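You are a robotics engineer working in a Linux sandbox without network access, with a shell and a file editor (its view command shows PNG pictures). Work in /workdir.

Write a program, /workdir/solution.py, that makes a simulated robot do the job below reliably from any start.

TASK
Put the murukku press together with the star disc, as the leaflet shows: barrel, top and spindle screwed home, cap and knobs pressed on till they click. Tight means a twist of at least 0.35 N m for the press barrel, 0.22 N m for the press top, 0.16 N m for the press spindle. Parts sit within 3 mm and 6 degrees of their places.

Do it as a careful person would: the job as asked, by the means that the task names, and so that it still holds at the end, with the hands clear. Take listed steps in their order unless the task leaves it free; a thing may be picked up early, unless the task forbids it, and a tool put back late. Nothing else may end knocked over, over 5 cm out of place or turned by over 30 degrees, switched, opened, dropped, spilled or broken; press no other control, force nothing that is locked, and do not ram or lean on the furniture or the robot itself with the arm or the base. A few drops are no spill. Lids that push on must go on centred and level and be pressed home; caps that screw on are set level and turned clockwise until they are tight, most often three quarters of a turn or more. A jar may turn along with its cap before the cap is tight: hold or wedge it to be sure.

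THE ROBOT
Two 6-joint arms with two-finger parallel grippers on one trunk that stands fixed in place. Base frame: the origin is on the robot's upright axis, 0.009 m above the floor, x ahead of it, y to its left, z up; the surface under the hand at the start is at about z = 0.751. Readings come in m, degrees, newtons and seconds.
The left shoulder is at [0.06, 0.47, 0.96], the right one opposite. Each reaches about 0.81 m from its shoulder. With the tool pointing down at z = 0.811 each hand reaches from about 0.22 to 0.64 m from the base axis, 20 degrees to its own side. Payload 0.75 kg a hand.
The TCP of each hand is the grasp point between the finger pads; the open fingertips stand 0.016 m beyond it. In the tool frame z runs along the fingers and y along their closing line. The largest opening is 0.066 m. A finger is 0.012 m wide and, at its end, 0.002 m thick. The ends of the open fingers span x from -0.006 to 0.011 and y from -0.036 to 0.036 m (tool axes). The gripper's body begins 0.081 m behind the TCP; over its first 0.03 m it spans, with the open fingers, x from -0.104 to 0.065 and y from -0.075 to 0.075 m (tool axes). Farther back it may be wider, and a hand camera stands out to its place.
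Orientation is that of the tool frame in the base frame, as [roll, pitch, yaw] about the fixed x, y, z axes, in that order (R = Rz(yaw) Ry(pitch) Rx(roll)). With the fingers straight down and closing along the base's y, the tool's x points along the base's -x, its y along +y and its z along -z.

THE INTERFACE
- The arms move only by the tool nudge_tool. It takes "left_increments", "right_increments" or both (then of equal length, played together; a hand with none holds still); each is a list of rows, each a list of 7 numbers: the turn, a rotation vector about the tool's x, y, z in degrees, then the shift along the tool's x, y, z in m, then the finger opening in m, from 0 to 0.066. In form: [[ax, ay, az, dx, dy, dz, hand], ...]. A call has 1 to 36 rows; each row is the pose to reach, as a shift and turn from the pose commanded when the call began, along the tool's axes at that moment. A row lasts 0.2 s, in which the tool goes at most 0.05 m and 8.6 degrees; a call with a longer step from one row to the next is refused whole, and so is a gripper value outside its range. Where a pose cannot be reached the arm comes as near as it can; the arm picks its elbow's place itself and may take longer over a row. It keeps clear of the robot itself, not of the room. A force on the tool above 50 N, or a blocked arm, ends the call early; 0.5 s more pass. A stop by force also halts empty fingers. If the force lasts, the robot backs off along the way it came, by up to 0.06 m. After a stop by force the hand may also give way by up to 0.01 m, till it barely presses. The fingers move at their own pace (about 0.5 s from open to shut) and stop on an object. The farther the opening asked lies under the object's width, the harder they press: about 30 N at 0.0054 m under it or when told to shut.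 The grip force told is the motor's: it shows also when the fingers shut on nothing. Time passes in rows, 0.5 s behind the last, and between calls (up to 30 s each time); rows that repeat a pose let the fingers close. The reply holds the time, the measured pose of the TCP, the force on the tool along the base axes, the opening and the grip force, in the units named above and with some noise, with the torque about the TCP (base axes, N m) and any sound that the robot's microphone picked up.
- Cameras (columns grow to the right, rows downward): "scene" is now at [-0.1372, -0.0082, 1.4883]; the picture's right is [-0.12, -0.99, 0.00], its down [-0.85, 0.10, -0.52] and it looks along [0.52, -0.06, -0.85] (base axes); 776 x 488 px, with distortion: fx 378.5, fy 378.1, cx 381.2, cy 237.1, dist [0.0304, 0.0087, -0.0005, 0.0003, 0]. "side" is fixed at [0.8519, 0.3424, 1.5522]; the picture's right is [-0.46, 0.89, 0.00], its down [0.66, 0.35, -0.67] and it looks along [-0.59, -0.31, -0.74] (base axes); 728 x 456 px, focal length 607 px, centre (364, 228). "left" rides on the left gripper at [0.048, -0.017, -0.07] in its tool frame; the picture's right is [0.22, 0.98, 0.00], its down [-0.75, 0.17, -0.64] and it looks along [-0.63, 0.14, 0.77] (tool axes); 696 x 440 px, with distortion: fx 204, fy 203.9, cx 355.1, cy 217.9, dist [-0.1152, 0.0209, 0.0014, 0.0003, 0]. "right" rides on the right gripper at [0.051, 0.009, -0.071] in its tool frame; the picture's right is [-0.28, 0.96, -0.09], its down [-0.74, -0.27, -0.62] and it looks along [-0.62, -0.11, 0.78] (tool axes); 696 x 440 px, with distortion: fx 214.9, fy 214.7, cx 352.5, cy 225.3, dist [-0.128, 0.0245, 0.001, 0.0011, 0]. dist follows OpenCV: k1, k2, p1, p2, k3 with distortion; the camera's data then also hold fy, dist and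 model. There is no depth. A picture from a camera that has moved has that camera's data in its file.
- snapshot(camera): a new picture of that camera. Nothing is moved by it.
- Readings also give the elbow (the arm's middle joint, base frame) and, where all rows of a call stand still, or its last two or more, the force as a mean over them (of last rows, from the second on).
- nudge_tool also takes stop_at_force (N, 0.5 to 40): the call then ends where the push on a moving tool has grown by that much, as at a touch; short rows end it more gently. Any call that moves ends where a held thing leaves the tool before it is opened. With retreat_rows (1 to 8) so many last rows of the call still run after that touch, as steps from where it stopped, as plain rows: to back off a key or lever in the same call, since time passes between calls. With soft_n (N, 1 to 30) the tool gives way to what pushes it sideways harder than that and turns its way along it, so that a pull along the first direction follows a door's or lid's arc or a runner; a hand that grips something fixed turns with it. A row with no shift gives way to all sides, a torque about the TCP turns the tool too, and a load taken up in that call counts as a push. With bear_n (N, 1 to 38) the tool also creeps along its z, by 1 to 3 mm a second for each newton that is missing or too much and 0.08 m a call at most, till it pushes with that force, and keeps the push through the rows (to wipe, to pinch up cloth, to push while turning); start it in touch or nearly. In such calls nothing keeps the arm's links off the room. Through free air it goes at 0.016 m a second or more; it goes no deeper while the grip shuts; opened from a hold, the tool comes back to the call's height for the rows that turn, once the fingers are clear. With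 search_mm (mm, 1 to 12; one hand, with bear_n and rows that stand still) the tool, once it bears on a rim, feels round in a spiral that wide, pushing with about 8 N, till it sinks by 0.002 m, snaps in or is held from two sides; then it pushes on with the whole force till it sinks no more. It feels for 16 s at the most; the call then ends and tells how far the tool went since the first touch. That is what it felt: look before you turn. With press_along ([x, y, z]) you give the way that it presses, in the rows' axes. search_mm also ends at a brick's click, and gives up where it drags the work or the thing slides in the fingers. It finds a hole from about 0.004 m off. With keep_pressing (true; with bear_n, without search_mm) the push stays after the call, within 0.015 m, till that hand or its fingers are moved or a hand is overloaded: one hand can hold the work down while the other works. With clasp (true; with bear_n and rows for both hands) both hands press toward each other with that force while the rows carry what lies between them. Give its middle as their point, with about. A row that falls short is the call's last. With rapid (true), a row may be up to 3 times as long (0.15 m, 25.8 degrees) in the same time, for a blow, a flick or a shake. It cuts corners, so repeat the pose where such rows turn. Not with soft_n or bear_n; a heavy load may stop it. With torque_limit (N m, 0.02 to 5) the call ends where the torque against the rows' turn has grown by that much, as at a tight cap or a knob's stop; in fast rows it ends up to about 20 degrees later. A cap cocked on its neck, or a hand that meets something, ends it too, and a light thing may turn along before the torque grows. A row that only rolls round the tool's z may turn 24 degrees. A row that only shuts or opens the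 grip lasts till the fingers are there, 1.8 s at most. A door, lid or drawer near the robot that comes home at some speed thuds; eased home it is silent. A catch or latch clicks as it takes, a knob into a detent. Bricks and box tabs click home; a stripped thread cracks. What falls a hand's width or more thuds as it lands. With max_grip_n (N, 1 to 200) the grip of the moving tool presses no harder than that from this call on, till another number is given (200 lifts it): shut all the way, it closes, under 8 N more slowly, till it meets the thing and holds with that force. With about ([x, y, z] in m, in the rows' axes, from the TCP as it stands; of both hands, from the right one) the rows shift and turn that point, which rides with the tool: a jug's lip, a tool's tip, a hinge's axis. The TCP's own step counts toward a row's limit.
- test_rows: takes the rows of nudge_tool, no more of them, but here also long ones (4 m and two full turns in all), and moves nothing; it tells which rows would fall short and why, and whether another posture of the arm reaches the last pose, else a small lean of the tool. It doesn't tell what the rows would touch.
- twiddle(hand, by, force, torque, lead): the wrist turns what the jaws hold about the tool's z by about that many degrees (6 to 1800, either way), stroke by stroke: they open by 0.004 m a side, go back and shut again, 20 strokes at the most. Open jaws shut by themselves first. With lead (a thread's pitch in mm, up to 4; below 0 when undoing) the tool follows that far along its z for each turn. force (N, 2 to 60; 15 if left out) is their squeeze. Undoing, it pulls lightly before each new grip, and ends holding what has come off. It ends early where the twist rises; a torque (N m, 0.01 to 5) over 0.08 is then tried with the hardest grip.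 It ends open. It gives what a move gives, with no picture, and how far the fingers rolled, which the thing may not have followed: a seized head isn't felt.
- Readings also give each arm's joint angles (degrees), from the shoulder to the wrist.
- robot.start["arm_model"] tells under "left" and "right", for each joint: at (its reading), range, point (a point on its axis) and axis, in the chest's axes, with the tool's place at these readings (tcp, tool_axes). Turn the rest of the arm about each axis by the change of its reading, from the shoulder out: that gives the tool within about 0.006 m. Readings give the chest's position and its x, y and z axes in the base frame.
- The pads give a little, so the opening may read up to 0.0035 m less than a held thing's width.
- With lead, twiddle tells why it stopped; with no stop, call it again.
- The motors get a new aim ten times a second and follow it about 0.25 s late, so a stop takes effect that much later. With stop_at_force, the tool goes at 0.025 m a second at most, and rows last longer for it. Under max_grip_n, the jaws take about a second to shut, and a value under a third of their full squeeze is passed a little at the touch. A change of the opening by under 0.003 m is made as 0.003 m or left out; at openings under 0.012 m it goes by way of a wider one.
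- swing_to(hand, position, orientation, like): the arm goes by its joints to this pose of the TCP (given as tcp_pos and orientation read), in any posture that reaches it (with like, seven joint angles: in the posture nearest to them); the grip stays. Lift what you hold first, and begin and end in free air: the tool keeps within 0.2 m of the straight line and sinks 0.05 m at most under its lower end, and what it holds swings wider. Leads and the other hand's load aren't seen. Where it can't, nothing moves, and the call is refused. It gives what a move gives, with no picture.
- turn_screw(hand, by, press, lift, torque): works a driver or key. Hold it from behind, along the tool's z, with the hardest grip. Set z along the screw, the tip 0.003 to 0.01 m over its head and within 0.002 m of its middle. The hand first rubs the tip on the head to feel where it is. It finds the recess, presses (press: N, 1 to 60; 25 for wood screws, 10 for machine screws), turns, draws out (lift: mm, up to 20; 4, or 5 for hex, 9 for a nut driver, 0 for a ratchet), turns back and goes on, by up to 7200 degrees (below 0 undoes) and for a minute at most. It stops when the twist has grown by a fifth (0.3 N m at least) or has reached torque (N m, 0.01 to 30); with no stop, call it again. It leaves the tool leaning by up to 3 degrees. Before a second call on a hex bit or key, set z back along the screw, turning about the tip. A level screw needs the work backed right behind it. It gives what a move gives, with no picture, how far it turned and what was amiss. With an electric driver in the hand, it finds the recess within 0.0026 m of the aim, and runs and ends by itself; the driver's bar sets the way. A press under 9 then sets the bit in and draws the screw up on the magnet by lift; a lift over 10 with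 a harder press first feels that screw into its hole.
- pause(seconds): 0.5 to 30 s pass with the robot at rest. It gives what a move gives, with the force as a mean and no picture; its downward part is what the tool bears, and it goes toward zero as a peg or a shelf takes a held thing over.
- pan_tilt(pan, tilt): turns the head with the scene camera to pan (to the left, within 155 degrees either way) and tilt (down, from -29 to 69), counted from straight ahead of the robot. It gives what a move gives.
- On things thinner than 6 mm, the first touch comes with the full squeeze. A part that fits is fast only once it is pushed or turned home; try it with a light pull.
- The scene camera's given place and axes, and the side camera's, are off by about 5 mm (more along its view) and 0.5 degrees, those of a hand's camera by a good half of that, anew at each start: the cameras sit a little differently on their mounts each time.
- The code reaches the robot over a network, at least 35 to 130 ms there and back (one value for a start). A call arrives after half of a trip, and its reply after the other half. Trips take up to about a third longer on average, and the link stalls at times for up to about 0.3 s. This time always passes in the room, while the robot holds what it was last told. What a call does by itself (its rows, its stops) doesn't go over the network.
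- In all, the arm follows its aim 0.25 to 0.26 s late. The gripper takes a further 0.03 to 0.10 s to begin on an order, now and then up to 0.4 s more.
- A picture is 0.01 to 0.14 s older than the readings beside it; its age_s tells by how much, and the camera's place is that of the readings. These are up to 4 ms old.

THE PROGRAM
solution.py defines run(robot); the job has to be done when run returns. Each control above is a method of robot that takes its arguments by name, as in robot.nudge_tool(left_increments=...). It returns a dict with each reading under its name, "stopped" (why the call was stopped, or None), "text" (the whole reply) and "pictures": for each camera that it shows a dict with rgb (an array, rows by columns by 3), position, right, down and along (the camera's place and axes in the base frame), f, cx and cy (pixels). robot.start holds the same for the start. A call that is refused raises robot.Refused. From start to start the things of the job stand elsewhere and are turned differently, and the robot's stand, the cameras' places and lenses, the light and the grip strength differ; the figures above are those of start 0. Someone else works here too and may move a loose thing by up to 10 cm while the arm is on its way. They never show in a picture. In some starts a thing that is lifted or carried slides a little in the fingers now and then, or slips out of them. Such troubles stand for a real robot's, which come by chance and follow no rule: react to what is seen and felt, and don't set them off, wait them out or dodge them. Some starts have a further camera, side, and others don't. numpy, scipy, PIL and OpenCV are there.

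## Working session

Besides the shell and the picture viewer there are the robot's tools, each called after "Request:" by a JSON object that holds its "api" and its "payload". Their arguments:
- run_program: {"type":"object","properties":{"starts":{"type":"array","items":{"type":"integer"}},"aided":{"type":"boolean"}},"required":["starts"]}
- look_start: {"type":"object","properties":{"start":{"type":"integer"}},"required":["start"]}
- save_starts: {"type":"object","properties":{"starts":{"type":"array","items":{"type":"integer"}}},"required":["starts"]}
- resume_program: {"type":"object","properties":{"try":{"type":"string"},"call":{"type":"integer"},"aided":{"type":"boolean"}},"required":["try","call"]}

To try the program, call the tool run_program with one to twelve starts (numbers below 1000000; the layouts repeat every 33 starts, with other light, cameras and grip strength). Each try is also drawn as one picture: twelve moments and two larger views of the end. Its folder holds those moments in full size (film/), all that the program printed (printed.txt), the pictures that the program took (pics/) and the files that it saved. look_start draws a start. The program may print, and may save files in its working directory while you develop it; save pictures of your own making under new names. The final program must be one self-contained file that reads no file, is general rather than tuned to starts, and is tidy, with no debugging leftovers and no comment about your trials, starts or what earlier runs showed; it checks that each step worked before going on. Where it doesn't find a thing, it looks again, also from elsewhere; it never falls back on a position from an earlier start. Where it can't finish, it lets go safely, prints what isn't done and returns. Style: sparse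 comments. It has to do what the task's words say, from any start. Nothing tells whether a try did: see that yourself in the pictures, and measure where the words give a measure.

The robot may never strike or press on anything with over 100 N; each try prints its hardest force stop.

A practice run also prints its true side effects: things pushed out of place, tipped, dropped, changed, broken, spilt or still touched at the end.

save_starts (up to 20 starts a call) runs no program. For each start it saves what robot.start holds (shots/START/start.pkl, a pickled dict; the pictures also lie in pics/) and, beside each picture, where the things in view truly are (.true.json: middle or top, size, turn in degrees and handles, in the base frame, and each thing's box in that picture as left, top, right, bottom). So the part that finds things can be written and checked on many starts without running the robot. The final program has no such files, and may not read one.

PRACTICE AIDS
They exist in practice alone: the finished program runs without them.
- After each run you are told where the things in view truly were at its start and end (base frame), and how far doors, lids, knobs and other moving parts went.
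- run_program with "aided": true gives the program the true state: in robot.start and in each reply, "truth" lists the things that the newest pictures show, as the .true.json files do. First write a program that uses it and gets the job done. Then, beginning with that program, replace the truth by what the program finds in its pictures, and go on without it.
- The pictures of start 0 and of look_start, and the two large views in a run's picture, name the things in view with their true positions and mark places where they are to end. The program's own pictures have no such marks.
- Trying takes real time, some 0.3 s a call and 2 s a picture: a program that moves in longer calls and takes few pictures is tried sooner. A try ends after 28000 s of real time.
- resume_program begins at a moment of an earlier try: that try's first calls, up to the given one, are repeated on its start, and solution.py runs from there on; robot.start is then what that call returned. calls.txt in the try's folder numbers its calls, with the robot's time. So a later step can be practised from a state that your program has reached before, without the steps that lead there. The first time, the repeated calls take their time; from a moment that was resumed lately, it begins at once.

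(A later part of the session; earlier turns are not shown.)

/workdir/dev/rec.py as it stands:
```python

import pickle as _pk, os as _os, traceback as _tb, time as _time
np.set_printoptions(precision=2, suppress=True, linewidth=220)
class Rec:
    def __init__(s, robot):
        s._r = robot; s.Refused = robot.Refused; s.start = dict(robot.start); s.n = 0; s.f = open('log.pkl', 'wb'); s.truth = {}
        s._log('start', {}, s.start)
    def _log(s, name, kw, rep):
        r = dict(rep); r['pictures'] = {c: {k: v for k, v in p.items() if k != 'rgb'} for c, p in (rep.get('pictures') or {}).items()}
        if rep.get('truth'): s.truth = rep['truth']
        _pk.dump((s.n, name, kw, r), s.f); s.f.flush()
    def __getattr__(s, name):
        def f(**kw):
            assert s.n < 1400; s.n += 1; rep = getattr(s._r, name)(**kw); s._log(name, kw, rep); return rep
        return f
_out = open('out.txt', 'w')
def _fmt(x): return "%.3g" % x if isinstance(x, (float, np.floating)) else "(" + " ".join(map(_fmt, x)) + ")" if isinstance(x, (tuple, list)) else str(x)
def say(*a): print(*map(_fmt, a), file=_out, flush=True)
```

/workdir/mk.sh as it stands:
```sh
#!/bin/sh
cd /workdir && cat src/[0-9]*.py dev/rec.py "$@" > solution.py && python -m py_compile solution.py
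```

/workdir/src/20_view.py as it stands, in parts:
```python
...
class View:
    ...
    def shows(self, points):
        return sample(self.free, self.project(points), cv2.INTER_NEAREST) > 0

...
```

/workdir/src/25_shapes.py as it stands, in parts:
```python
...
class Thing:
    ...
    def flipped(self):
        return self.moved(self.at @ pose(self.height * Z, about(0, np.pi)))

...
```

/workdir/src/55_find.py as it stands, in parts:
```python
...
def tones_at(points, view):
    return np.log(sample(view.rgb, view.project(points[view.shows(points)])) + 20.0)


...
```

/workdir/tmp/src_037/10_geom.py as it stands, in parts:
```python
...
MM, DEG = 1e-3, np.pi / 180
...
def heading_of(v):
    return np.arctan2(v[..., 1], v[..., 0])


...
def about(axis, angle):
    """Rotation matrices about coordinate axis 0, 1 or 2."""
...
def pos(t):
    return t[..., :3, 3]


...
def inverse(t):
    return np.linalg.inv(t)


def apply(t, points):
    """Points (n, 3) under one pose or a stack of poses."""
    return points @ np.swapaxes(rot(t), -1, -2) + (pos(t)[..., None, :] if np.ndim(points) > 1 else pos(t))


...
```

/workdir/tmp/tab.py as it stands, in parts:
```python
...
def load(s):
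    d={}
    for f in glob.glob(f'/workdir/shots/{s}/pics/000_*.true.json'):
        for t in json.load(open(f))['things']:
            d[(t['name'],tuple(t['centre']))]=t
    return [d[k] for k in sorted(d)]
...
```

```bash
cd /workdir && cat > tmp/bar2.py <<'E'
from lib import *
def knurl(barrel, view, n=24, h=14.3):
    angles = heading_of(apply(inverse(barrel.at), pos(view.pose))) + np.arange(-50, 51, 1.5) * DEG
    ring = apply(barrel.at, (27.3 * about(2, angles)[..., 0] + h * Z) * MM * barrel.scale)
    steps = np.tanh(np.diff(tones_at(ring, view).mean(1)) / 0.03)
    return abs(steps @ np.exp(1j * n * angles[view.shows(ring)][1:])) / len(angles)
D=pickle.load(open('tmp/bar.pkl','rb'))
N=np.arange(14,34); S=np.array([[knurl(t,v,n) for n in N] for d,V,t,o in D for v in V]); print(dict(zip(N.tolist(),S.mean(0).round(2).tolist()))); n=N[S.mean(0).argmax()]
for d,V,t,o in D:
    print(d,' '.join('%.2f/%.2f'%(knurl(t,v,n),knurl(t.flipped(),v,n)) for v in V))
for c in pickle.load(open('tmp/ld.pkl','rb')):
    if c['kind']=='barrel': t=c['ref']; print(' '.join('%.2f/%.2f'%(knurl(t,v,n),knurl(t.flipped(),v,n)) for v in c['views']))
E
./py tmp/bar2.py
```

```text
{14: 0.07, 15: 0.08, 16: 0.09, 17: 0.08, 18: 0.08, 19: 0.09, 20: 0.11, 21: 0.12, 22: 0.13, 23: 0.16, 24: 0.18, 25: 0.18, 26: 0.17, 27: 0.16, 28: 0.16, 29: 0.18, 30: 0.18, 31: 0.16, 32: 0.13, 33: 0.08}
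038_start2 0.16/0.03 0.18/0.10
038_start4 0.28/0.06 0.24/0.12
038_start5 0.15/0.02 0.02/0.05
038_start7 0.23/0.07 0.27/0.07
038_start8 0.34/0.02 0.31/0.06
038_start9 0.11/0.04 0.13/0.06
038_start10 0.25/0.07 0.18/0.20
038_start11 0.09/0.05 0.22/0.07
038_start12 0.25/0.13 0.19/0.16
037_start6 0.01/0.05 0.14/0.02
037_start16 0.11/0.05 0.10/0.02
036_start0 0.06/0.04 0.26/0.07
036_start17 0.22/0.06 0.23/0.06
034_start1 0.17/0.12 0.14/0.07
0.16/0.01 0.09/0.02
0.05/0.04 0.18/0.01
0.06/0.06 0.16/0.01
0.15/0.11 0.05/0.02
0.17/0.06 0.09/0.01
0.20/0.04 0.15/0.06
```

```bash
cd /workdir && sed -i 's/s.n < 1400/s.n < 2200/' dev/rec.py && ./mk.sh dev/main.py && ./py tmp/p1.py 2>&1 | cut -c1-230 | tail -24
```

```text
(no output)
```

```bash
cd /workdir && cat tmp/p1.py; timeout 500 ./py tmp/p1.py 3 4 12 15 2>&1 | cut -c1-260 | tail -24
```

```text
from lib import *
class FR:
    Refused=KeyError; n=0
    def __init__(s,st): s.start=st
def offline(d):
    L=readlog('runs/026_start%s'%d); st=L[0][3]
    for c,p in st['pictures'].items(): p['rgb']=cv2.imread(p['file'])[...,::-1]
    bot=Bot(FR(st)); b=Bench(bot); E=pickle.load(open('runs/026_start%s/cal.pkl'%d,'rb'))[3]
    for a in bot.arms:
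        a.errors=E[a.name]; a.q=a.parked
        def sw(g,a=a): a.q=g
        a.swing=sw; a.grip=lambda o,a=a:st.__setitem__(a.name+'_opening',o)
    b.level,b.scale,b.card,b.front,(P,Lo),B=pickle.load(open('tmp/b%s.pkl'%d,'rb')); b.unseen=0
    b.press=[Thing(*t) for t in P]; b.loose=[Thing(*t) for t in Lo]; b.boards=[Slab(*x) for x in B]
    star=[t for t in truth_of(int(d)) if t['name']=='star disc'][0]['centre']
    for t in b.loose:
        if t.kind=='disc' and norm(t.middle-star)>.02: t.kind='spare disc'
    return b
if __name__=='__main__':
  for d in sys.argv[1:]:
    np.random.seed(int(d))
    b=offline(d); o=[]; t0=time.process_time()
    for kind in STEPS:
        f=Fitting(b,kind); things=[t for t in b.loose if t.kind==kind]; g=min((plan_grasp(b,t,f.onward) for t in things),key=lambda g:g.cost); x=''; th=g.thing or things[0]
        if g.cost>18:
            c,first,rest=min((plan_shift(b,t,f.onward) for t in things),key=lambda p:p[0]); x='[%.0f>shift %.0f]'%(g.cost,c)
            if c+6<g.cost: b.loose.remove(first.thing); b.loose.append(rest); g=plan_grasp(b,rest,f.onward); th=rest
        if g.arm:
            a=f.arm=g.arm; G=inverse(g.thing.at)@g.tool; lean=np.arctan2(-G[2,0],-G[2,2])/DEG; NOTES.clear()
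            try:
                a.grip(g.opening+.01); b.go(a,a.solve(shifted(g.tool,.045*Z),a.solve(g.tool)[4])); b.loose.remove(th); a.load=th.moved(inverse(G)); a.hold=g.hold; a.grip(opening_for(th,g.hold,0))
                tool=place_for(b,a,pose(f.spot(f.seat.rest)),f.rises,f.arc); b.go(a,a.solve(shifted(tool,f.rises[-1]*Z),a.solve(tool)[4]),a.load); a.plans=list(f.first_stroke(tool)); b.placed=[a.load.moved(a.at@a.load.at),a.load.moved(tool@a.load.at)]
                w=watch(b,a.other,f.spot(f.seat.entry+8)); x+='' if w else ' NOWATCH'
                if f.arc: x+=' a%d'%len(a.plans)
                b.placed=[]; f.clear()
                if kind in THREADS:
                    p=Thing(kind,pose(f.spot(f.seat.rest)),b.scale); b.placed=[p]; plan_strokes(b,p,THREADS[kind].ledge,min(THREADS[kind].width*b.scale*MM+.014,WIDE)); x+=' s%d/%d'%NOTES[-1][2:]
            except Trouble as e: x+=' !!%s'%e
            x+=''.join(' R%d'%n[1] for n in NOTES if n[0]=='   route')
            for a2 in b.bot.arms: a2.q=a2.parked; a2.plans=[]
            o.append('%s %.0f %s%d h%d o%d%s'%(kind[:3],g.cost,a.name[0],round(lean),HOLDS[kind].index(g.hold),round((g.opening-opening_for(th,g.hold,0))/MM),x))
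        else: o.append(kind+' NONE'+x)
        b.placed=[]
        if th in b.loose: b.loose.remove(th)
        b.press.append(Thing(kind,pose(f.spot(f.seat.home),about(2,np.random.rand()*6)),b.scale))
3 26s 163 dis 2 l20 h0 o14 | bar 2 l90 h0 o14 s337/0 | pis 1 l30 h0 o14 | top 0 l30 h0 o14 s337/0 | spi 2 l80 h0 o14[inf>shift 9] a11 s172/6 | han 4 r30 h0 o5 | cap 1 r20 h0 o14 | kno 1 r40 h0 o14 | kno 1 r50 h0 o14[inf>shift 2]
4 19s 168 dis 2 r20 h0 o14 | bar 2 l60 h0 o14 s337/0 | pis 1 r30 h0 o14 | top 1 r30 h0 o14 s337/0 | spi 1 r40 h0 o14 a11 s165/18 | han 1 r20 h0 o14 | cap 1 r20 h0 o14 | kno 0 r40 h0 o14 | kno 2 r70 h0 o14
12 20s 174 dis 1 l10 h0 o14 | bar 1 l50 h0 o14 s337/0 | pis 0 l20 h0 o14 | top 0 l20 h0 o14 s165/12 | spi 1 r50 h0 o14 a11 s142/24 | han 2 r40 h0 o14 | cap 2 r30 h0 o14 | kno 1 r60 h0 o14 | kno 4 r100 h0 o14
15 15s 177 dis 2 r10 h0 o14 | bar 1 l50 h0 o14 s337/0 | pis 1 l50 h0 o14 | top 0 r30 h0 o14 s337/0 | spi 1 r40 h0 o9 a11 s337/0 | han 1 r20 h0 o14 | cap 1 r20 h0 o14 | kno 1 r50 h0 o14 | kno 1 r60 h0 o14
```

Request:
{"api": "run_program", "payload": {"starts": [3,8,10,12,13,14,15,18,19,40,37,49], "aided": true}}

```text
start 3: the program ran to its end; ended at 1455 s after 994 calls; force stops 0; side effects: none; picture: runs/039_start3/film.png
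truly, at the start (base frame, m): press stand middle [0.42, -0.052, 0.804], turned -89.0 degrees; star disc middle [0.381, 0.158, 0.783], turned 91.0 degrees; press piston middle [0.448, 0.165, 0.81], turned 83.0 degrees; cross handle middle [0.465, -0.248, 0.786], turned -30.0 degrees; press barrel middle [0.476, 0.314, 0.793], turned 139.0 degrees; press top middle [0.461, 0.077, 0.79], turned -162.0 degrees; press spindle middle [0.48, -0.204, 0.784], turned -59.0 degrees; spindle cap middle [0.308, 0.021, 0.772], turned 123.0 degrees; wooden knob middle [0.271, -0.349, 0.782], turned 179.0 degrees; wooden knob middle [0.317, -0.414, 0.777], turned -68.0 degrees; ribbon disc middle [0.377, 0.091, 0.783], turned -95.0 degrees; spindle board middle [0.401, -0.283, 0.785], turned -100.0 degrees; disc board middle [0.43, 0.16, 0.774], turned -95.0 degrees; pinhole disc middle [0.389, 0.236, 0.783], turned -95.0 degrees; murukku leaflet middle [0.618, 0.046, 0.899], turned -95.0 degrees
truly, at the end (base frame, m): press stand middle [0.415, -0.057, 0.804], turned 101.0 degrees; star disc middle [0.415, -0.057, 0.832], turned -172.0 degrees; press piston middle [0.416, -0.056, 0.87], turned -10.0 degrees; cross handle middle [0.415, -0.057, 0.981], turned 155.0 degrees; press barrel middle [0.415, -0.057, 0.871], turned 117.0 degrees; press top middle [0.415, -0.057, 0.913], turned 46.0 degrees; press spindle middle [0.415, -0.057, 0.947], turned -141.0 degrees; spindle cap middle [0.415, -0.057, 0.987], turned 153.0 degrees; wooden knob middle [0.367, -0.034, 0.993], turned -3.0 degrees; wooden knob middle [0.464, -0.079, 0.993], turned 4.0 degrees; press lever middle [0.539, 0.612, 0.833], turned to -0.0 degrees (shut 0.0, open 140.0); press plate middle [0.505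, 0.62, 0.799], turned to -0.0 degrees (shut 0.0, open 112.0); bottle cap middle [0.515, -0.559, 0.784], turned 13.0 degrees; puri press middle [0.505, 0.622, 0.8], turned -107.0 degrees; spindle board middle [0.401, -0.283, 0.785], turned -100.0 degrees; pinhole disc middle [0.389, 0.236, 0.783], turned -95.0 degrees
truly, parts that move: press lever turns from 0 (shut) to 140 (open) degrees: -0 at the start, -0 to -0 on the way, -0 at the end; press plate turns from 0 (shut) to 112 (open) degrees: -0 at the start, -0 to -0 on the way, -0 at the end

start 8: the program ran to its end; ended at 1309 s after 841 calls; force stops 0; side effects: none; picture: runs/039_start8/film.png
truly, at the start (base frame, m): press stand middle [0.388, -0.134, 0.79], turned -87.0 degrees; star disc middle [0.363, 0.091, 0.771], turned 78.0 degrees; press piston middle [0.477, 0.105, 0.796], turned -35.0 degrees; cross handle middle [0.369, -0.475, 0.772], turned -68.0 degrees; press barrel middle [0.466, 0.252, 0.779], turned 165.0 degrees; press top middle [0.437, 0.024, 0.776], turned 55.0 degrees; press spindle middle [0.377, -0.287, 0.77], turned -104.0 degrees; spindle cap middle [0.255, -0.251, 0.758], turned -67.0 degrees; wooden knob middle [0.272, -0.135, 0.764], turned -131.0 degrees; wooden knob middle [0.302, -0.378, 0.772], turned 25.0 degrees; ribbon disc middle [0.349, 0.019, 0.771], turned -101.0 degrees; pinhole disc middle [0.377, 0.17, 0.771], turned -101.0 degrees; disc board middle [0.415, 0.085, 0.761], turned -101.0 degrees; spindle board middle [0.357, -0.36, 0.771], turned -111.0 degrees; murukku leaflet middle [0.598, -0.041, 0.885], turned -101.0 degrees; big kneading bowl middle [0.69, -0.376, 0.812], turned -101.0 degrees
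truly, at the end (base frame, m): press stand middle [0.389, -0.126, 0.79], turned 94.0 degrees; star disc middle [0.39, -0.125, 0.817], turned 176.0 degrees; press piston middle [0.389, -0.126, 0.854], turned 111.0 degrees; cross handle middle [0.389, -0.126, 0.964], turned -178.0 degrees; press barrel middle [0.389, -0.126, 0.856], turned -54.0 degrees; press top middle [0.389, -0.126, 0.897], turned -157.0 degrees; press spindle middle [0.389, -0.126, 0.93], turned -121.0 degrees; spindle cap middle [0.389, -0.126, 0.97], turned 173.0 degrees; wooden knob middle [0.337, -0.127, 0.975], turned -164.0 degrees; wooden knob middle [0.442, -0.124, 0.975], turned -91.0 degrees; spindle board middle [0.357, -0.36, 0.771], turned -111.0 degrees; press lever middle [0.561, 0.508, 0.82], turned to -0.0 degrees (shut 0.0, open 140.0); bottle cap middle [0.436, -0.642, 0.771], turned -19.0 degrees; press plate middle [0.539, 0.536, 0.786], turned to -0.0 degrees (shut 0.0, open 112.0); puri press middle [0.539, 0.537, 0.786], turned -143.0 degrees
truly, parts that move: press lever turns from 0 (shut) to 140 (open) degrees: -0 at the start, -0 to -0 on the way, -0 at the end; press plate turns from 0 (shut) to 112 (open) degrees: -0 at the start, -0 to -0 on the way, -0 at the end

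start 10: the program ran to its end; ended at 1853 s after 1264 calls; force stops 7, the hardest at 66 N; side effects: none; picture: runs/039_start10/film.png
truly, at the start (base frame, m): press stand middle [0.508, 0.048, 0.803], turned -98.0 degrees; star disc middle [0.4, 0.248, 0.785], turned -73.0 degrees; press piston middle [0.482, 0.266, 0.81], turned -87.0 degrees; cross handle middle [0.629, -0.203, 0.785], turned 6.0 degrees; press barrel middle [0.398, 0.413, 0.792], turned 6.0 degrees; press top middle [0.489, 0.2, 0.79], turned -130.0 degrees; press spindle middle [0.455, -0.268, 0.775], turned -114.0 degrees; spindle cap middle [0.512, -0.363, 0.771], turned 59.0 degrees; wooden knob middle [0.424, -0.114, 0.777], turned 35.0 degrees; wooden knob middle [0.558, -0.238, 0.785], turned -16.0 degrees; pinhole disc middle [0.389, 0.323, 0.785], turned -78.0 degrees; spindle board middle [0.556, -0.152, 0.784], turned -88.0 degrees; ribbon disc middle [0.422, 0.176, 0.785], turned -78.0 degrees; disc board middle [0.453, 0.259, 0.775], turned -78.0 degrees; murukku leaflet middle [0.666, 0.206, 0.898], turned -78.0 degrees
truly, at the end (base frame, m): press stand middle [0.479, 0.055, 0.803], turned -133.0 degrees; star disc middle [0.48, 0.055, 0.829], turned 145.0 degrees; press piston middle [0.48, 0.056, 0.866], turned -45.0 degrees; cross handle middle [0.48, 0.055, 0.974], turned 55.0 degrees; press barrel middle [0.479, 0.055, 0.867], turned -71.0 degrees; press top middle [0.479, 0.055, 0.908], turned -33.0 degrees; press spindle middle [0.479, 0.055, 0.941], turned -65.0 degrees; spindle cap middle [0.479, 0.055, 0.98], turned 157.0 degrees; wooden knob middle [0.509, 0.097, 0.985], turned -135.0 degrees; wooden knob middle [0.45, 0.012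, 0.985], turned -83.0 degrees; pinhole disc middle [0.389, 0.323, 0.785], turned -78.0 degrees; press lever middle [0.427, 0.717, 0.833], turned to -0.0 degrees (shut 0.0, open 140.0); press plate middle [0.393, 0.71, 0.799], turned to -0.0 degrees (shut 0.0, open 112.0); puri press middle [0.392, 0.711, 0.799], turned -80.0 degrees; disc board middle [0.453, 0.259, 0.775], turned -78.0 degrees
truly, parts that move: press lever turns from 0 (shut) to 140 (open) degrees: -0 at the start, -0 to -0 on the way, -0 at the end; press plate turns from 0 (shut) to 112 (open) degrees: -0 at the start, -0 to -0 on the way, -0 at the end
cap: it did not click
cap: it did not click
cap: it did not click
cap: it did not click
cap: it did not click
cap: it did not click

start 12: the program ran to its end; ended at 1589 s after 1044 calls; force stops 2, the hardest at 64 N; side effects: none; picture: runs/039_start12/film.png
truly, at the start (base frame, m): press stand middle [0.435, 0.034, 0.807], turned -92.0 degrees; star disc middle [0.362, 0.245, 0.787], turned -91.0 degrees; press piston middle [0.43, 0.309, 0.814], turned 137.0 degrees; cross handle middle [0.383, -0.169, 0.787], turned -110.0 degrees; press barrel middle [0.358, 0.401, 0.796], turned 147.0 degrees; press top middle [0.447, 0.17, 0.793], turned -68.0 degrees; press spindle middle [0.484, -0.099, 0.787], turned -50.0 degrees; spindle cap middle [0.528, -0.072, 0.783], turned 119.0 degrees; wooden knob middle [0.627, -0.228, 0.78], turned 156.0 degrees; wooden knob middle [0.508, -0.28, 0.788], turned -172.0 degrees; spindle board middle [0.49, -0.187, 0.788], turned -81.0 degrees; ribbon disc middle [0.37, 0.172, 0.787], turned -86.0 degrees; pinhole disc middle [0.359, 0.325, 0.787], turned -86.0 degrees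; disc board middle [0.417, 0.252, 0.777], turned -86.0 degrees; murukku leaflet middle [0.629, 0.172, 0.901], turned -84.0 degrees
truly, at the end (base frame, m): press stand middle [0.428, 0.042, 0.807], turned -118.0 degrees; star disc middle [0.428, 0.042, 0.835], turned 109.0 degrees; press piston middle [0.428, 0.043, 0.874], turned 180.0 degrees; cross handle middle [0.428, 0.042, 0.987], turned -137.0 degrees; press barrel middle [0.428, 0.042, 0.875], turned -6.0 degrees; press top middle [0.428, 0.042, 0.918], turned 74.0 degrees; press spindle middle [0.428, 0.042, 0.953], turned 166.0 degrees; spindle cap middle [0.428, 0.042, 0.994], turned 77.0 degrees; wooden knob middle [0.388, 0.005, 0.999], turned 87.0 degrees; wooden knob middle [0.468, 0.079, 0.999], turned -156.0 degrees; pinhole disc middle [0.359, 0.325, 0.787], turned -86.0 degrees; press lever middle [0.432, 0.721, 0.836], turned to -0.0 degrees (shut 0.0, open 140.0); press plate middle [0.397, 0.723, 0.802], turned to -0.0 degrees (shut 0.0, open 112.0); puri press middle [0.396, 0.724, 0.802], turned -96.0 degrees; disc board middle [0.417, 0.252, 0.777], turned -86.0 degrees; ribbon disc middle [0.37, 0.172, 0.787], turned -86.0 degrees
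truly, parts that move: press lever turns from 0 (shut) to 140 (open) degrees: -0 at the start, -0 to -0 on the way, -0 at the end; press plate turns from 0 (shut) to 112 (open) degrees: -0 at the start, -0 to -0 on the way, -0 at the end
cap: it did not click

start 13: the program ran to its end; ended at 1561 s after 1134 calls; force stops 0; side effects: mp cap is still touched; picture: runs/039_start13/film.png
truly, at the start (base frame, m): press stand middle [0.448, -0.121, 0.792], turned -107.0 degrees; star disc middle [0.428, 0.108, 0.772], turned -120.0 degrees; press piston middle [0.501, 0.1, 0.798], turned -48.0 degrees; cross handle middle [0.336, -0.459, 0.766], turned 173.0 degrees; press barrel middle [0.517, 0.179, 0.789], turned -171.0 degrees; press top middle [0.518, 0.038, 0.778], turned -177.0 degrees; press spindle middle [0.35, -0.09, 0.764], turned -148.0 degrees; spindle cap middle [0.511, -0.462, 0.761], turned -49.0 degrees; wooden knob middle [0.379, -0.268, 0.774], turned -123.0 degrees; wooden knob middle [0.301, -0.263, 0.766], turned -146.0 degrees; ribbon disc middle [0.417, 0.032, 0.772], turned -100.0 degrees; pinhole disc middle [0.442, 0.18, 0.772], turned -100.0 degrees; disc board middle [0.477, 0.098, 0.763], turned -100.0 degrees; spindle board middle [0.413, -0.323, 0.773], turned -90.0 degrees; murukku leaflet middle [0.654, -0.032, 0.887], turned -100.0 degrees
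truly, at the end (base frame, m): press stand middle [0.545, 0.007, 0.792], turned -141.0 degrees; star disc middle [0.544, 0.007, 0.819], turned 151.0 degrees; press piston middle [0.545, 0.007, 0.856], turned -43.0 degrees; cross handle middle [0.545, 0.007, 0.964], turned 99.0 degrees; press barrel middle [0.545, 0.007, 0.857], turned -107.0 degrees; press top middle [0.545, 0.007, 0.898], turned -72.0 degrees; press spindle middle [0.545, 0.007, 0.931], turned 36.0 degrees; spindle cap middle [0.462, -0.067, 0.805], turned 110.0 degrees; wooden knob middle [0.379, -0.268, 0.774], turned -123.0 degrees; wooden knob middle [0.301, -0.263, 0.766], turned -146.0 degrees; ribbon disc middle [0.443, 0.1, 0.772], turned -82.0 degrees; murukku leaflet middle [0.708, -0.045, 0.889], turned -96.0 degrees; disc board middle [0.48, 0.181, 0.763], turned -82.0 degrees; spindle board middle [0.413, -0.323, 0.773], turned -90.0 degrees; pinhole disc middle [0.423, 0.248, 0.772], turned -82.0 degrees; flowered water bottle middle [0.858, -0.158, 0.892], turned -121.0 degrees
truly, parts that move: press plate turns from 0 (shut) to 112 (open) degrees: -0 at the start, -0 to -0 on the way, -0 at the end; press lever turns from 0 (shut) to 140 (open) degrees: -0 at the start, -0 to -0 on the way, -0 at the end
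cap: it does not go in
cap: it is held so that it cannot be put in place
cap: it does not go in
cap: it is held so that it cannot be put in place
cap: it is held so that it cannot be put in place
cap: it is held so that it cannot be put in place
cap: it is held so that it cannot be put in place

start 14: the program ran to its end; ended at 1610 s after 1039 calls; force stops 0; side effects: none; picture: runs/039_start14/film.png
truly, at the start (base frame, m): press stand middle [0.396, -0.091, 0.791], turned -82.0 degrees; star disc middle [0.385, 0.112, 0.774], turned 91.0 degrees; press piston middle [0.473, 0.113, 0.798], turned 20.0 degrees; cross handle middle [0.345, -0.288, 0.774], turned 39.0 degrees; press barrel middle [0.514, 0.238, 0.781], turned -40.0 degrees; press top middle [0.472, 0.033, 0.778], turned 32.0 degrees; press spindle middle [0.388, -0.375, 0.772], turned 65.0 degrees; spindle cap middle [0.497, -0.254, 0.768], turned -157.0 degrees; wooden knob middle [0.554, -0.262, 0.766], turned 115.0 degrees; wooden knob middle [0.411, -0.446, 0.766], turned 0.0 degrees; ribbon disc middle [0.383, 0.037, 0.774], turned -96.0 degrees; pinhole disc middle [0.398, 0.182, 0.774], turned -96.0 degrees; disc board middle [0.442, 0.104, 0.763], turned -96.0 degrees; spindle board middle [0.411, -0.313, 0.773], turned -97.0 degrees; murukku leaflet middle [0.64, -0.01, 0.887], turned -95.0 degrees
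truly, at the end (base frame, m): press stand middle [0.39, -0.087, 0.791], turned 157.0 degrees; star disc middle [0.389, -0.087, 0.818], turned 20.0 degrees; press piston middle [0.39, -0.087, 0.854], turned -164.0 degrees; cross handle middle [0.39, -0.086, 0.961], turned -90.0 degrees; press barrel middle [0.39, -0.087, 0.855], turned 34.0 degrees; press top middle [0.39, -0.087, 0.896], turned -12.0 degrees; press spindle middle [0.39, -0.087, 0.928], turned -31.0 degrees; spindle cap middle [0.389, -0.087, 0.968], turned -71.0 degrees; wooden knob middle [0.389, -0.138, 0.972], turned -114.0 degrees; wooden knob middle [0.39, -0.035, 0.972], turned 179.0 degrees; press lever middle [0.553, 0.553, 0.822], turned to -0.0 degrees (shut 0.0, open 140.0); press plate middle [0.522, 0.569, 0.788], turned to -0.0 degrees (shut 0.0, open 112.0); puri press middle [0.522, 0.57, 0.788], turned -117.0 degrees; spindle board middle [0.411, -0.313, 0.773], turned -97.0 degrees; bottle cap middle [0.54, -0.607, 0.772], turned -79.0 degrees
truly, parts that move: press lever turns from 0 (shut) to 140 (open) degrees: -0 at the start, -0 to -0 on the way, -0 at the end; press plate turns from 0 (shut) to 112 (open) degrees: -0 at the start, -0 to -0 on the way, -0 at the end
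top: it could not be picked up
solution.py:1761: RuntimeWarning: invalid value encountered in arccos
  note('  grasp', grasp.cost, grasp.arm.name, grasp.hold[:3], np.arccos(-axis_of(grasp.tool) @ axis_of(grasp.thing.at)) / DEG, bool(rest))

start 15: the program ran to its end; ended at 471 s after 379 calls; force stops 0; side effects: none; picture: runs/039_start15/film.png
truly, at the start (base frame, m): press stand middle [0.409, -0.154, 0.801], turned -87.0 degrees; star disc middle [0.374, 0.053, 0.783], turned 108.0 degrees; press piston middle [0.405, 0.226, 0.799], turned 112.0 degrees; cross handle middle [0.302, -0.479, 0.776], turned -79.0 degrees; press barrel middle [0.479, 0.114, 0.808], turned -179.0 degrees; press top middle [0.457, -0.02, 0.788], turned -171.0 degrees; press spindle middle [0.443, -0.278, 0.78], turned 47.0 degrees; spindle cap middle [0.398, -0.345, 0.778], turned -20.0 degrees; wooden knob middle [0.304, -0.275, 0.776], turned -102.0 degrees; wooden knob middle [0.337, -0.544, 0.775], turned -125.0 degrees; pinhole disc middle [0.372, 0.135, 0.783], turned -90.0 degrees; ribbon disc middle [0.371, -0.029, 0.783], turned -90.0 degrees; disc board middle [0.42, 0.053, 0.773], turned -90.0 degrees; spindle board middle [0.426, -0.378, 0.783], turned -98.0 degrees; murukku leaflet middle [0.617, -0.051, 0.897], turned -91.0 degrees
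truly, at the end (base frame, m): press stand middle [0.409, -0.154, 0.801], turned -87.0 degrees; star disc middle [0.375, 0.033, 0.774], turned 56.0 degrees; press piston middle [0.405, 0.226, 0.799], turned 112.0 degrees; cross handle middle [0.302, -0.479, 0.776], turned -79.0 degrees; press barrel middle [0.466, 0.119, 0.808], turned 179.0 degrees; press top middle [0.438, -0.013, 0.788], turned -174.0 degrees; press spindle middle [0.443, -0.278, 0.78], turned 47.0 degrees; spindle cap middle [0.398, -0.345, 0.778], turned -20.0 degrees; wooden knob middle [0.304, -0.275, 0.776], turned -102.0 degrees; wooden knob middle [0.337, -0.544, 0.775], turned -125.0 degrees; press lever middle [0.489, 0.507, 0.832], turned to -0.0 degrees (shut 0.0, open 140.0); press plate middle [0.455, 0.516, 0.798], turned to -0.0 degrees (shut 0.0, open 112.0); puri press middle [0.454, 0.517, 0.799], turned -106.0 degrees; spindle board middle [0.426, -0.378, 0.783], turned -98.0 degrees; bottle cap middle [0.563, -0.651, 0.783], turned -38.0 degrees
truly, parts that move: press lever turns from 0 (shut) to 140 (open) degrees: -0 at the start, -0 to -0 on the way, -0 at the end; press plate turns from 0 (shut) to 112 (open) degrees: -0 at the start, -0 to -0 on the way, -0 at the end
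disc: no hand can take hold of it
disc: no hand can take hold of it
disc: it is not to be seen
disc: it is not to be seen
disc: it is not to be seen
disc: it is not to be seen
disc: it is not to be seen

start 18: the program ran to its end; ended at 1283 s after 801 calls; force stops 0; side effects: none; picture: runs/039_start18/film.png
truly, at the start (base frame, m): press stand middle [0.428, -0.11, 0.8], turned -93.0 degrees; star disc middle [0.379, 0.115, 0.781], turned 82.0 degrees; press piston middle [0.476, 0.133, 0.806], turned 6.0 degrees; cross handle middle [0.507, -0.403, 0.782], turned -150.0 degrees; press barrel middle [0.492, 0.288, 0.789], turned 40.0 degrees; press top middle [0.467, 0.054, 0.786], turned -90.0 degrees; press spindle middle [0.529, -0.327, 0.775], turned 85.0 degrees; spindle cap middle [0.394, -0.486, 0.768], turned -33.0 degrees; wooden knob middle [0.324, -0.14, 0.773], turned 55.0 degrees; wooden knob middle [0.356, -0.328, 0.781], turned 105.0 degrees; ribbon disc middle [0.379, 0.045, 0.781], turned -88.0 degrees; pinhole disc middle [0.373, 0.19, 0.781], turned -88.0 degrees; disc board middle [0.427, 0.119, 0.771], turned -88.0 degrees; murukku leaflet middle [0.627, 0.024, 0.895], turned -88.0 degrees; spindle board middle [0.429, -0.321, 0.781], turned -78.0 degrees
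truly, at the end (base frame, m): press stand middle [0.42, -0.12, 0.8], turned -98.0 degrees; star disc middle [0.419, -0.119, 0.826], turned 112.0 degrees; press piston middle [0.419, -0.12, 0.863], turned -77.0 degrees; cross handle middle [0.42, -0.119, 0.97], turned -163.0 degrees; press barrel middle [0.42, -0.12, 0.864], turned -78.0 degrees; press top middle [0.42, -0.12, 0.905], turned 74.0 degrees; press spindle middle [0.42, -0.12, 0.937], turned 18.0 degrees; spindle cap middle [0.42, -0.12, 0.976], turned -123.0 degrees; wooden knob middle [0.37, -0.135, 0.981], turned -64.0 degrees; wooden knob middle [0.469, -0.104, 0.981], turned -102.0 degrees; press lever middle [0.475, 0.605, 0.83], turned to -0.0 degrees (shut 0.0, open 140.0); press plate middle [0.446, 0.585, 0.796], turned to -0.0 degrees (shut 0.0, open 112.0); puri press middle [0.445, 0.586, 0.796], turned -58.0 degrees; spindle board middle [0.429, -0.321, 0.781], turned -78.0 degrees; bottle cap middle [0.6, -0.589, 0.781], turned -59.0 degrees; pinhole disc middle [0.373, 0.19, 0.781], turned -88.0 degrees
truly, parts that move: press lever turns from 0 (shut) to 140 (open) degrees: -0 at the start, -0 to -0 on the way, -0 at the end; press plate turns from 0 (shut) to 112 (open) degrees: -0 at the start, -0 to -0 on the way, -0 at the end

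start 19: the program ran to its end; ended at 548 s after 404 calls; force stops 0; side effects: mp barrel is still touched; picture: runs/039_start19/film.png
truly, at the start (base frame, m): press stand middle [0.455, -0.025, 0.796], turned -100.0 degrees; star disc middle [0.414, 0.196, 0.775], turned 94.0 degrees; press piston middle [0.517, 0.165, 0.801], turned 86.0 degrees; cross handle middle [0.47, -0.344, 0.778], turned 142.0 degrees; press barrel middle [0.527, 0.263, 0.792], turned 18.0 degrees; press top middle [0.49, 0.099, 0.781], turned -81.0 degrees; press spindle middle [0.327, -0.39, 0.771], turned 38.0 degrees; spindle cap middle [0.472, -0.171, 0.772], turned 68.0 degrees; wooden knob middle [0.388, -0.368, 0.777], turned -128.0 degrees; wooden knob middle [0.536, -0.241, 0.769], turned -153.0 degrees; ribbon disc middle [0.407, 0.114, 0.775], turned -98.0 degrees; disc board middle [0.468, 0.189, 0.766], turned -98.0 degrees; pinhole disc middle [0.429, 0.276, 0.775], turned -98.0 degrees; murukku leaflet middle [0.653, 0.055, 0.891], turned -98.0 degrees; spindle board middle [0.404, -0.267, 0.777], turned -91.0 degrees
truly, at the end (base frame, m): press stand middle [0.461, -0.02, 0.796], turned -98.0 degrees; star disc middle [0.462, -0.02, 0.823], turned 4.0 degrees; press piston middle [0.517, 0.165, 0.801], turned 86.0 degrees; cross handle middle [0.47, -0.344, 0.778], turned 142.0 degrees; press barrel middle [0.461, -0.02, 0.866], turned -171.0 degrees; press top middle [0.49, 0.099, 0.781], turned -81.0 degrees; press spindle middle [0.327, -0.39, 0.771], turned 38.0 degrees; spindle cap middle [0.472, -0.171, 0.772], turned 68.0 degrees; wooden knob middle [0.388, -0.368, 0.777], turned -128.0 degrees; wooden knob middle [0.536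, -0.241, 0.769], turned -153.0 degrees; ribbon disc middle [0.407, 0.114, 0.775], turned -98.0 degrees; murukku leaflet middle [0.653, 0.055, 0.891], turned -98.0 degrees; disc board middle [0.468, 0.189, 0.766], turned -98.0 degrees; spindle board middle [0.404, -0.267, 0.777], turned -91.0 degrees; pinhole disc middle [0.429, 0.276, 0.775], turned -98.0 degrees; flowered water bottle middle [0.84, -0.047, 0.895], turned -144.0 degrees
truly, parts that move: press lever turns from 0 (shut) to 140 (open) degrees: -0 at the start, -0 to -0 on the way, -0 at the end; press plate turns from 0 (shut) to 112 (open) degrees: -0 at the start, -0 to -0 on the way, -0 at the end
barrel: the fingers did not close on it
barrel: the fingers did not close on it
barrel: the fingers did not close on it
barrel: the fingers did not close on it
barrel: the fingers did not close on it
barrel: the fingers did not close on it
barrel: the fingers did not close on it

start 40: the program ran to its end; ended at 1833 s after 1233 calls; force stops 2, the hardest at 50 N; side effects: none; picture: runs/039_start40/film.png
truly, at the start (base frame, m): press stand middle [0.432, -0.031, 0.791], turned -77.0 degrees; star disc middle [0.361, 0.181, 0.771], turned -59.0 degrees; press piston middle [0.474, 0.244, 0.797], turned -28.0 degrees; cross handle middle [0.411, -0.419, 0.77], turned -82.0 degrees; press barrel middle [0.454, 0.328, 0.783], turned 107.0 degrees; press top middle [0.466, 0.114, 0.777], turned -97.0 degrees; press spindle middle [0.55, -0.31, 0.766], turned -90.0 degrees; spindle cap middle [0.339, -0.378, 0.759], turned -96.0 degrees; wooden knob middle [0.434, -0.171, 0.772], turned -38.0 degrees; wooden knob middle [0.366, -0.327, 0.772], turned -88.0 degrees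; ribbon disc middle [0.37, 0.112, 0.771], turned -87.0 degrees; disc board middle [0.413, 0.188, 0.762], turned -87.0 degrees; pinhole disc middle [0.361, 0.259, 0.771], turned -87.0 degrees; murukku leaflet middle [0.619, 0.101, 0.886], turned -88.0 degrees; spindle board middle [0.446, -0.268, 0.772], turned -85.0 degrees
truly, at the end (base frame, m): press stand middle [0.425, -0.034, 0.791], turned -169.0 degrees; star disc middle [0.425, -0.035, 0.817], turned -71.0 degrees; press piston middle [0.426, -0.035, 0.854], turned -172.0 degrees; cross handle middle [0.425, -0.034, 0.961], turned 49.0 degrees; press barrel middle [0.425, -0.034, 0.855], turned 74.0 degrees; press top middle [0.425, -0.034, 0.896], turned -138.0 degrees; press spindle middle [0.425, -0.034, 0.928], turned 106.0 degrees; spindle cap middle [0.425, -0.034, 0.967], turned -169.0 degrees; wooden knob middle [0.391, -0.073, 0.972], turned -156.0 degrees; wooden knob middle [0.459, 0.004, 0.972], turned -146.0 degrees; press lever middle [0.45, 0.638, 0.821], turned to -0.0 degrees (shut 0.0, open 140.0); press plate middle [0.419, 0.653, 0.787], turned to -0.0 degrees (shut 0.0, open 112.0); puri press middle [0.419, 0.654, 0.787], turned -117.0 degrees; pinhole disc middle [0.361, 0.259, 0.771], turned -87.0 degrees; spindle board middle [0.446, -0.268, 0.772], turned -85.0 degrees; bottle cap middle [0.596, -0.513, 0.772], turned 2.0 degrees
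truly, parts that move: press lever turns from 0 (shut) to 140 (open) degrees: -0 at the start, -0 to -0 on the way, -0 at the end; press plate turns from 0 (shut) to 112 (open) degrees: -0 at the start, -0 to -0 on the way, -0 at the end
handle: stopped in row 9 (right hand): the held thing left the tool; the commanded pose is now the measured one
handle: stopped in row 5 (right hand): the held thing left the tool; the commanded pose is now the measured one
cap: it did not click

start 37: the program ran to its end; ended at 2848 s after 2200 calls; force stops 1, the hardest at 50 N; side effects: none; picture: runs/039_start37/film.png
truly, at the start (base frame, m): press stand middle [0.511, -0.148, 0.803], turned -79.0 degrees; star disc middle [0.422, 0.064, 0.783], turned 106.0 degrees; press piston middle [0.487, 0.082, 0.809], turned 101.0 degrees; cross handle middle [0.516, -0.405, 0.784], turned 167.0 degrees; press barrel middle [0.477, 0.156, 0.8], turned 102.0 degrees; press top middle [0.537, -0.005, 0.789], turned 39.0 degrees; press spindle middle [0.438, -0.355, 0.78], turned 175.0 degrees; spindle cap middle [0.555, -0.524, 0.77], turned -141.0 degrees; wooden knob middle [0.494, -0.353, 0.788], turned 158.0 degrees; wooden knob middle [0.482, -0.318, 0.784], turned -77.0 degrees; pinhole disc middle [0.412, 0.148, 0.783], turned -83.0 degrees; ribbon disc middle [0.431, -0.015, 0.783], turned -83.0 degrees; disc board middle [0.469, 0.072, 0.773], turned -83.0 degrees; spindle board middle [0.537, -0.356, 0.783], turned -74.0 degrees
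truly, at the end (base frame, m): press stand middle [0.481, -0.136, 0.803], turned -80.0 degrees; star disc middle [0.481, -0.136, 0.83], turned 89.0 degrees; press piston middle [0.481, -0.136, 0.868], turned 42.0 degrees; cross handle middle [0.481, -0.136, 0.98], turned -148.0 degrees; press barrel middle [0.481, -0.136, 0.869], turned 81.0 degrees; press top middle [0.481, -0.136, 0.912], turned -42.0 degrees; press spindle middle [0.481, -0.136, 0.946], turned 92.0 degrees; spindle cap middle [0.481, -0.136, 0.986], turned -142.0 degrees; wooden knob middle [0.526, -0.108, 0.992], turned 42.0 degrees; wooden knob middle [0.525, -0.277, 0.784], turned 93.0 degrees; disc board middle [0.448, 0.218, 0.776], turned -116.0 degrees; press lever middle [0.47, 0.538, 0.832], turned to -0.0 degrees (shut 0.0, open 140.0); press plate middle [0.439, 0.555, 0.798], turned to -0.0 degrees (shut 0.0, open 112.0); puri press middle [0.439, 0.557, 0.798], turned -121.0 degrees; ribbon disc middle [0.436, -0.087, 0.801], turned 130.0 degrees
truly, parts that move: press lever turns from 0 (shut) to 140 (open) degrees: -0 at the start, -0 to -0 on the way, -0 at the end; press plate turns from 0 (shut) to 112 (open) degrees: -0 at the start, -0 to -0 on the way, -0 at the end
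barrel: stopped (left hand): the force on the tool passed its limit at 50 N (the readings are from after the stop); the commanded pose is now the measured one
spindle: stopped in row 3 (right hand): the held thing left the tool; the commanded pose is now the measured one
knob: it could not be picked up
knob: stopped (right hand): the held thing left the tool; the commanded pose is now the measured one
knob: it could not be picked up
knob: it could not be picked up
knob: it could not be picked up
knob: it could not be picked up

start 49: the program ran to its end; ended at 1797 s after 1130 calls; force stops 1, the hardest at 60 N; side effects: none; picture: runs/039_start49/film.png
truly, at the start (base frame, m): press stand middle [0.539, -0.042, 0.808], turned -80.0 degrees; star disc middle [0.438, 0.151, 0.787], turned -50.0 degrees; press piston middle [0.53, 0.158, 0.814], turned 91.0 degrees; cross handle middle [0.672, -0.276, 0.789], turned 137.0 degrees; press barrel middle [0.479, 0.314, 0.795], turned 130.0 degrees; press top middle [0.556, 0.094, 0.793], turned -175.0 degrees; press spindle middle [0.481, -0.27, 0.782], turned 105.0 degrees; spindle cap middle [0.43, -0.079, 0.774], turned 117.0 degrees; wooden knob middle [0.501, -0.185, 0.788], turned -4.0 degrees; wooden knob middle [0.539, -0.402, 0.78], turned 29.0 degrees; pinhole disc middle [0.423, 0.233, 0.787], turned -78.0 degrees; ribbon disc middle [0.456, 0.077, 0.787], turned -78.0 degrees; disc board middle [0.489, 0.165, 0.777], turned -78.0 degrees; spindle board middle [0.581, -0.262, 0.788], turned -88.0 degrees; murukku leaflet middle [0.702, 0.11, 0.901], turned -78.0 degrees
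truly, at the end (base frame, m): press stand middle [0.538, -0.025, 0.808], turned -95.0 degrees; star disc middle [0.54, -0.026, 0.836], turned -17.0 degrees; press piston middle [0.539, -0.024, 0.875], turned 92.0 degrees; cross handle middle [0.538, -0.025, 0.99], turned -160.0 degrees; press barrel middle [0.538, -0.025, 0.876], turned 79.0 degrees; press top middle [0.538, -0.025, 0.92], turned 62.0 degrees; press spindle middle [0.538, -0.025, 0.955], turned -100.0 degrees; spindle cap middle [0.538, -0.025, 0.997], turned 170.0 degrees; wooden knob middle [0.486, -0.044, 1.002], turned -155.0 degrees; wooden knob middle [0.59, -0.006, 1.002], turned -134.0 degrees; press lever middle [0.439, 0.644, 0.835], turned to -0.0 degrees (shut 0.0, open 140.0); press plate middle [0.411, 0.624, 0.801], turned to -0.0 degrees (shut 0.0, open 112.0); puri press middle [0.41, 0.624, 0.802], turned -56.0 degrees; pinhole disc middle [0.423, 0.233, 0.787], turned -78.0 degrees
truly, parts that move: press lever turns from 0 (shut) to 140 (open) degrees: -0 at the start, -0 to -0 on the way, -0 at the end; press plate turns from 0 (shut) to 112 (open) degrees: -0 at the start, -0 to -0 on the way, -0 at the end
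handle: stopped (right hand): the force on the tool passed its limit at 60 N (the readings are from after the stop); the commanded pose is now the measured one
```

```bash
cd /workdir; for s in 3 8 10 12 13 14 15 18 19 40 37 49; do echo "$s: $(grep 'MARK\|TIGHT\|FOUND' runs/039_start$s/out.txt | awk '/MARK/{printf "%s:%s ",substr($2,1,3),$3} /TIGHT/{printf "T%.2f ",$2} /FOUND/{printf "F%s ",substr($2,1,1)}')"; done; ./show 039_start15 'xxx' | cut -c1-160 | head -50
```

```text
3: FT sur:92 dis:125 T0.68 bar:333 FT pis:479 T0.45 top:618 T0.46 spi:764 han:828 cap:878 kno:934 kno:994 
8: FT sur:92 dis:125 T0.63 bar:230 pis:277 T0.46 top:401 T0.33 spi:509 han:554 FT cap:711 kno:780 kno:841 
10: FT sur:92 dis:127 T0.56 bar:249 pis:301 T0.45 top:417 T0.21 spi:664 han:702 cap:945 kno:1125 FT kno:1264 
12: FT sur:92 dis:127 FT T0.72 bar:310 pis:365 T0.40 top:500 T0.24 spi:711 han:784 cap:907 kno:974 kno:1044 
13: FT sur:92 dis:125 T0.56 bar:226 pis:271 T0.47 top:379 T0.33 spi:487 FT han:609 
14: FT sur:92 dis:122 T0.58 bar:283 pis:331 FT T0.47 top:705 T0.34 spi:823 han:864 cap:910 kno:976 kno:1039 
15: FF FT sur:170 FT FT 
18: FT sur:92 dis:132 T0.55 bar:246 pis:292 T0.43 top:458 T0.37 spi:576 han:633 cap:674 kno:732 kno:801 
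19: FT sur:92 dis:134 
40: FT sur:92 dis:125 T0.68 bar:227 pis:284 T0.51 top:403 T0.30 spi:558 FT FT FT han:901 cap:1040 kno:1106 kno:1233 
37: FT sur:92 dis:124 T0.70 bar:257 pis:307 T0.31 top:471 FT T0.28 spi:708 han:746 cap:798 kno:953 FT FT FT FT FT FT FT FT FT FT FT FT 
49: FT sur:92 dis:124 T0.53 bar:290 pis:358 T0.42 top:606 T0.23 spi:864 han:949 cap:996 kno:1065 kno:1130 
## /workdir/runs/039_start15/out.txt
fits [234 321 64 95 335 198 387 426 209 293 259 328 266 302 281 125 56 130 31 35 65 110 38 167 124 234 133 214 285]
bottle cap 0.361
knob 0.313
spindle 0.382
FOUND False 92
handle 0.524
knob 0.546
spindle 0.419
FOUND True 169
MARK survey 170 clock 214 real 329 cpu 47 mem 323
==== disc
 grasp 2.55 right (1.2 47.5 3.5) 10 False
 likeliest 0 0.783 0.783 0.785 [-3.3 2.9 0.2]
 grasp 2.4 right (1.2 47.5 3.5) 10 False
 likeliest 0 0.769 0.769 0.766 [-0.2 -0. 0.2]
 likeliest 0 0.764 0.764 0.764 [ 0.1 -0.1 -0.2]
 at [-0.3 -0.2 -0.2]
 grip -43.2
 grasp 2.39 right (1.2 47.5 3.5) 10 False
 likeliest 0 0.153 0.153 0.15 [-7.9 5.7 -0.1]
handle 0.547
spindle 0.464
FOUND True 269
TROUBLE 269 no hand can take hold of it T [-34 187 -27] y56 t0 S [ 409 -154] y-87
handle 0.543
spindle 0.352
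FOUND True 349
TROUBLE 349 no hand can take hold of it T [-34 187 -27] y56 t0 S [ 409 -154] y-87
TROUBLE 355 it is not to be seen T [-34 187 -27] y56 t0 S [ 409 -154] y-87
TROUBLE 361 it is not to be seen T [-34 187 -27] y56 t0 S [ 409 -154] y-87
TROUBLE 367 it is not to be seen T [-34 187 -27] y56 t0 S [ 409 -154] y-87
TROUBLE 373 it is not to be seen T [-34 187 -27] y56 t0 S [ 409 -154] y-87
TROUBLE 379 it is not to be seen T [-34 187 -27] y56 t0 S [ 409 -154] y-87
 say('====', kind); Fitting(bench, kind).carry_out(); mark(bench, kind) File "solution.py", line 2098, in carry_out raise Trouble(f'the {self.kind} could not be
```

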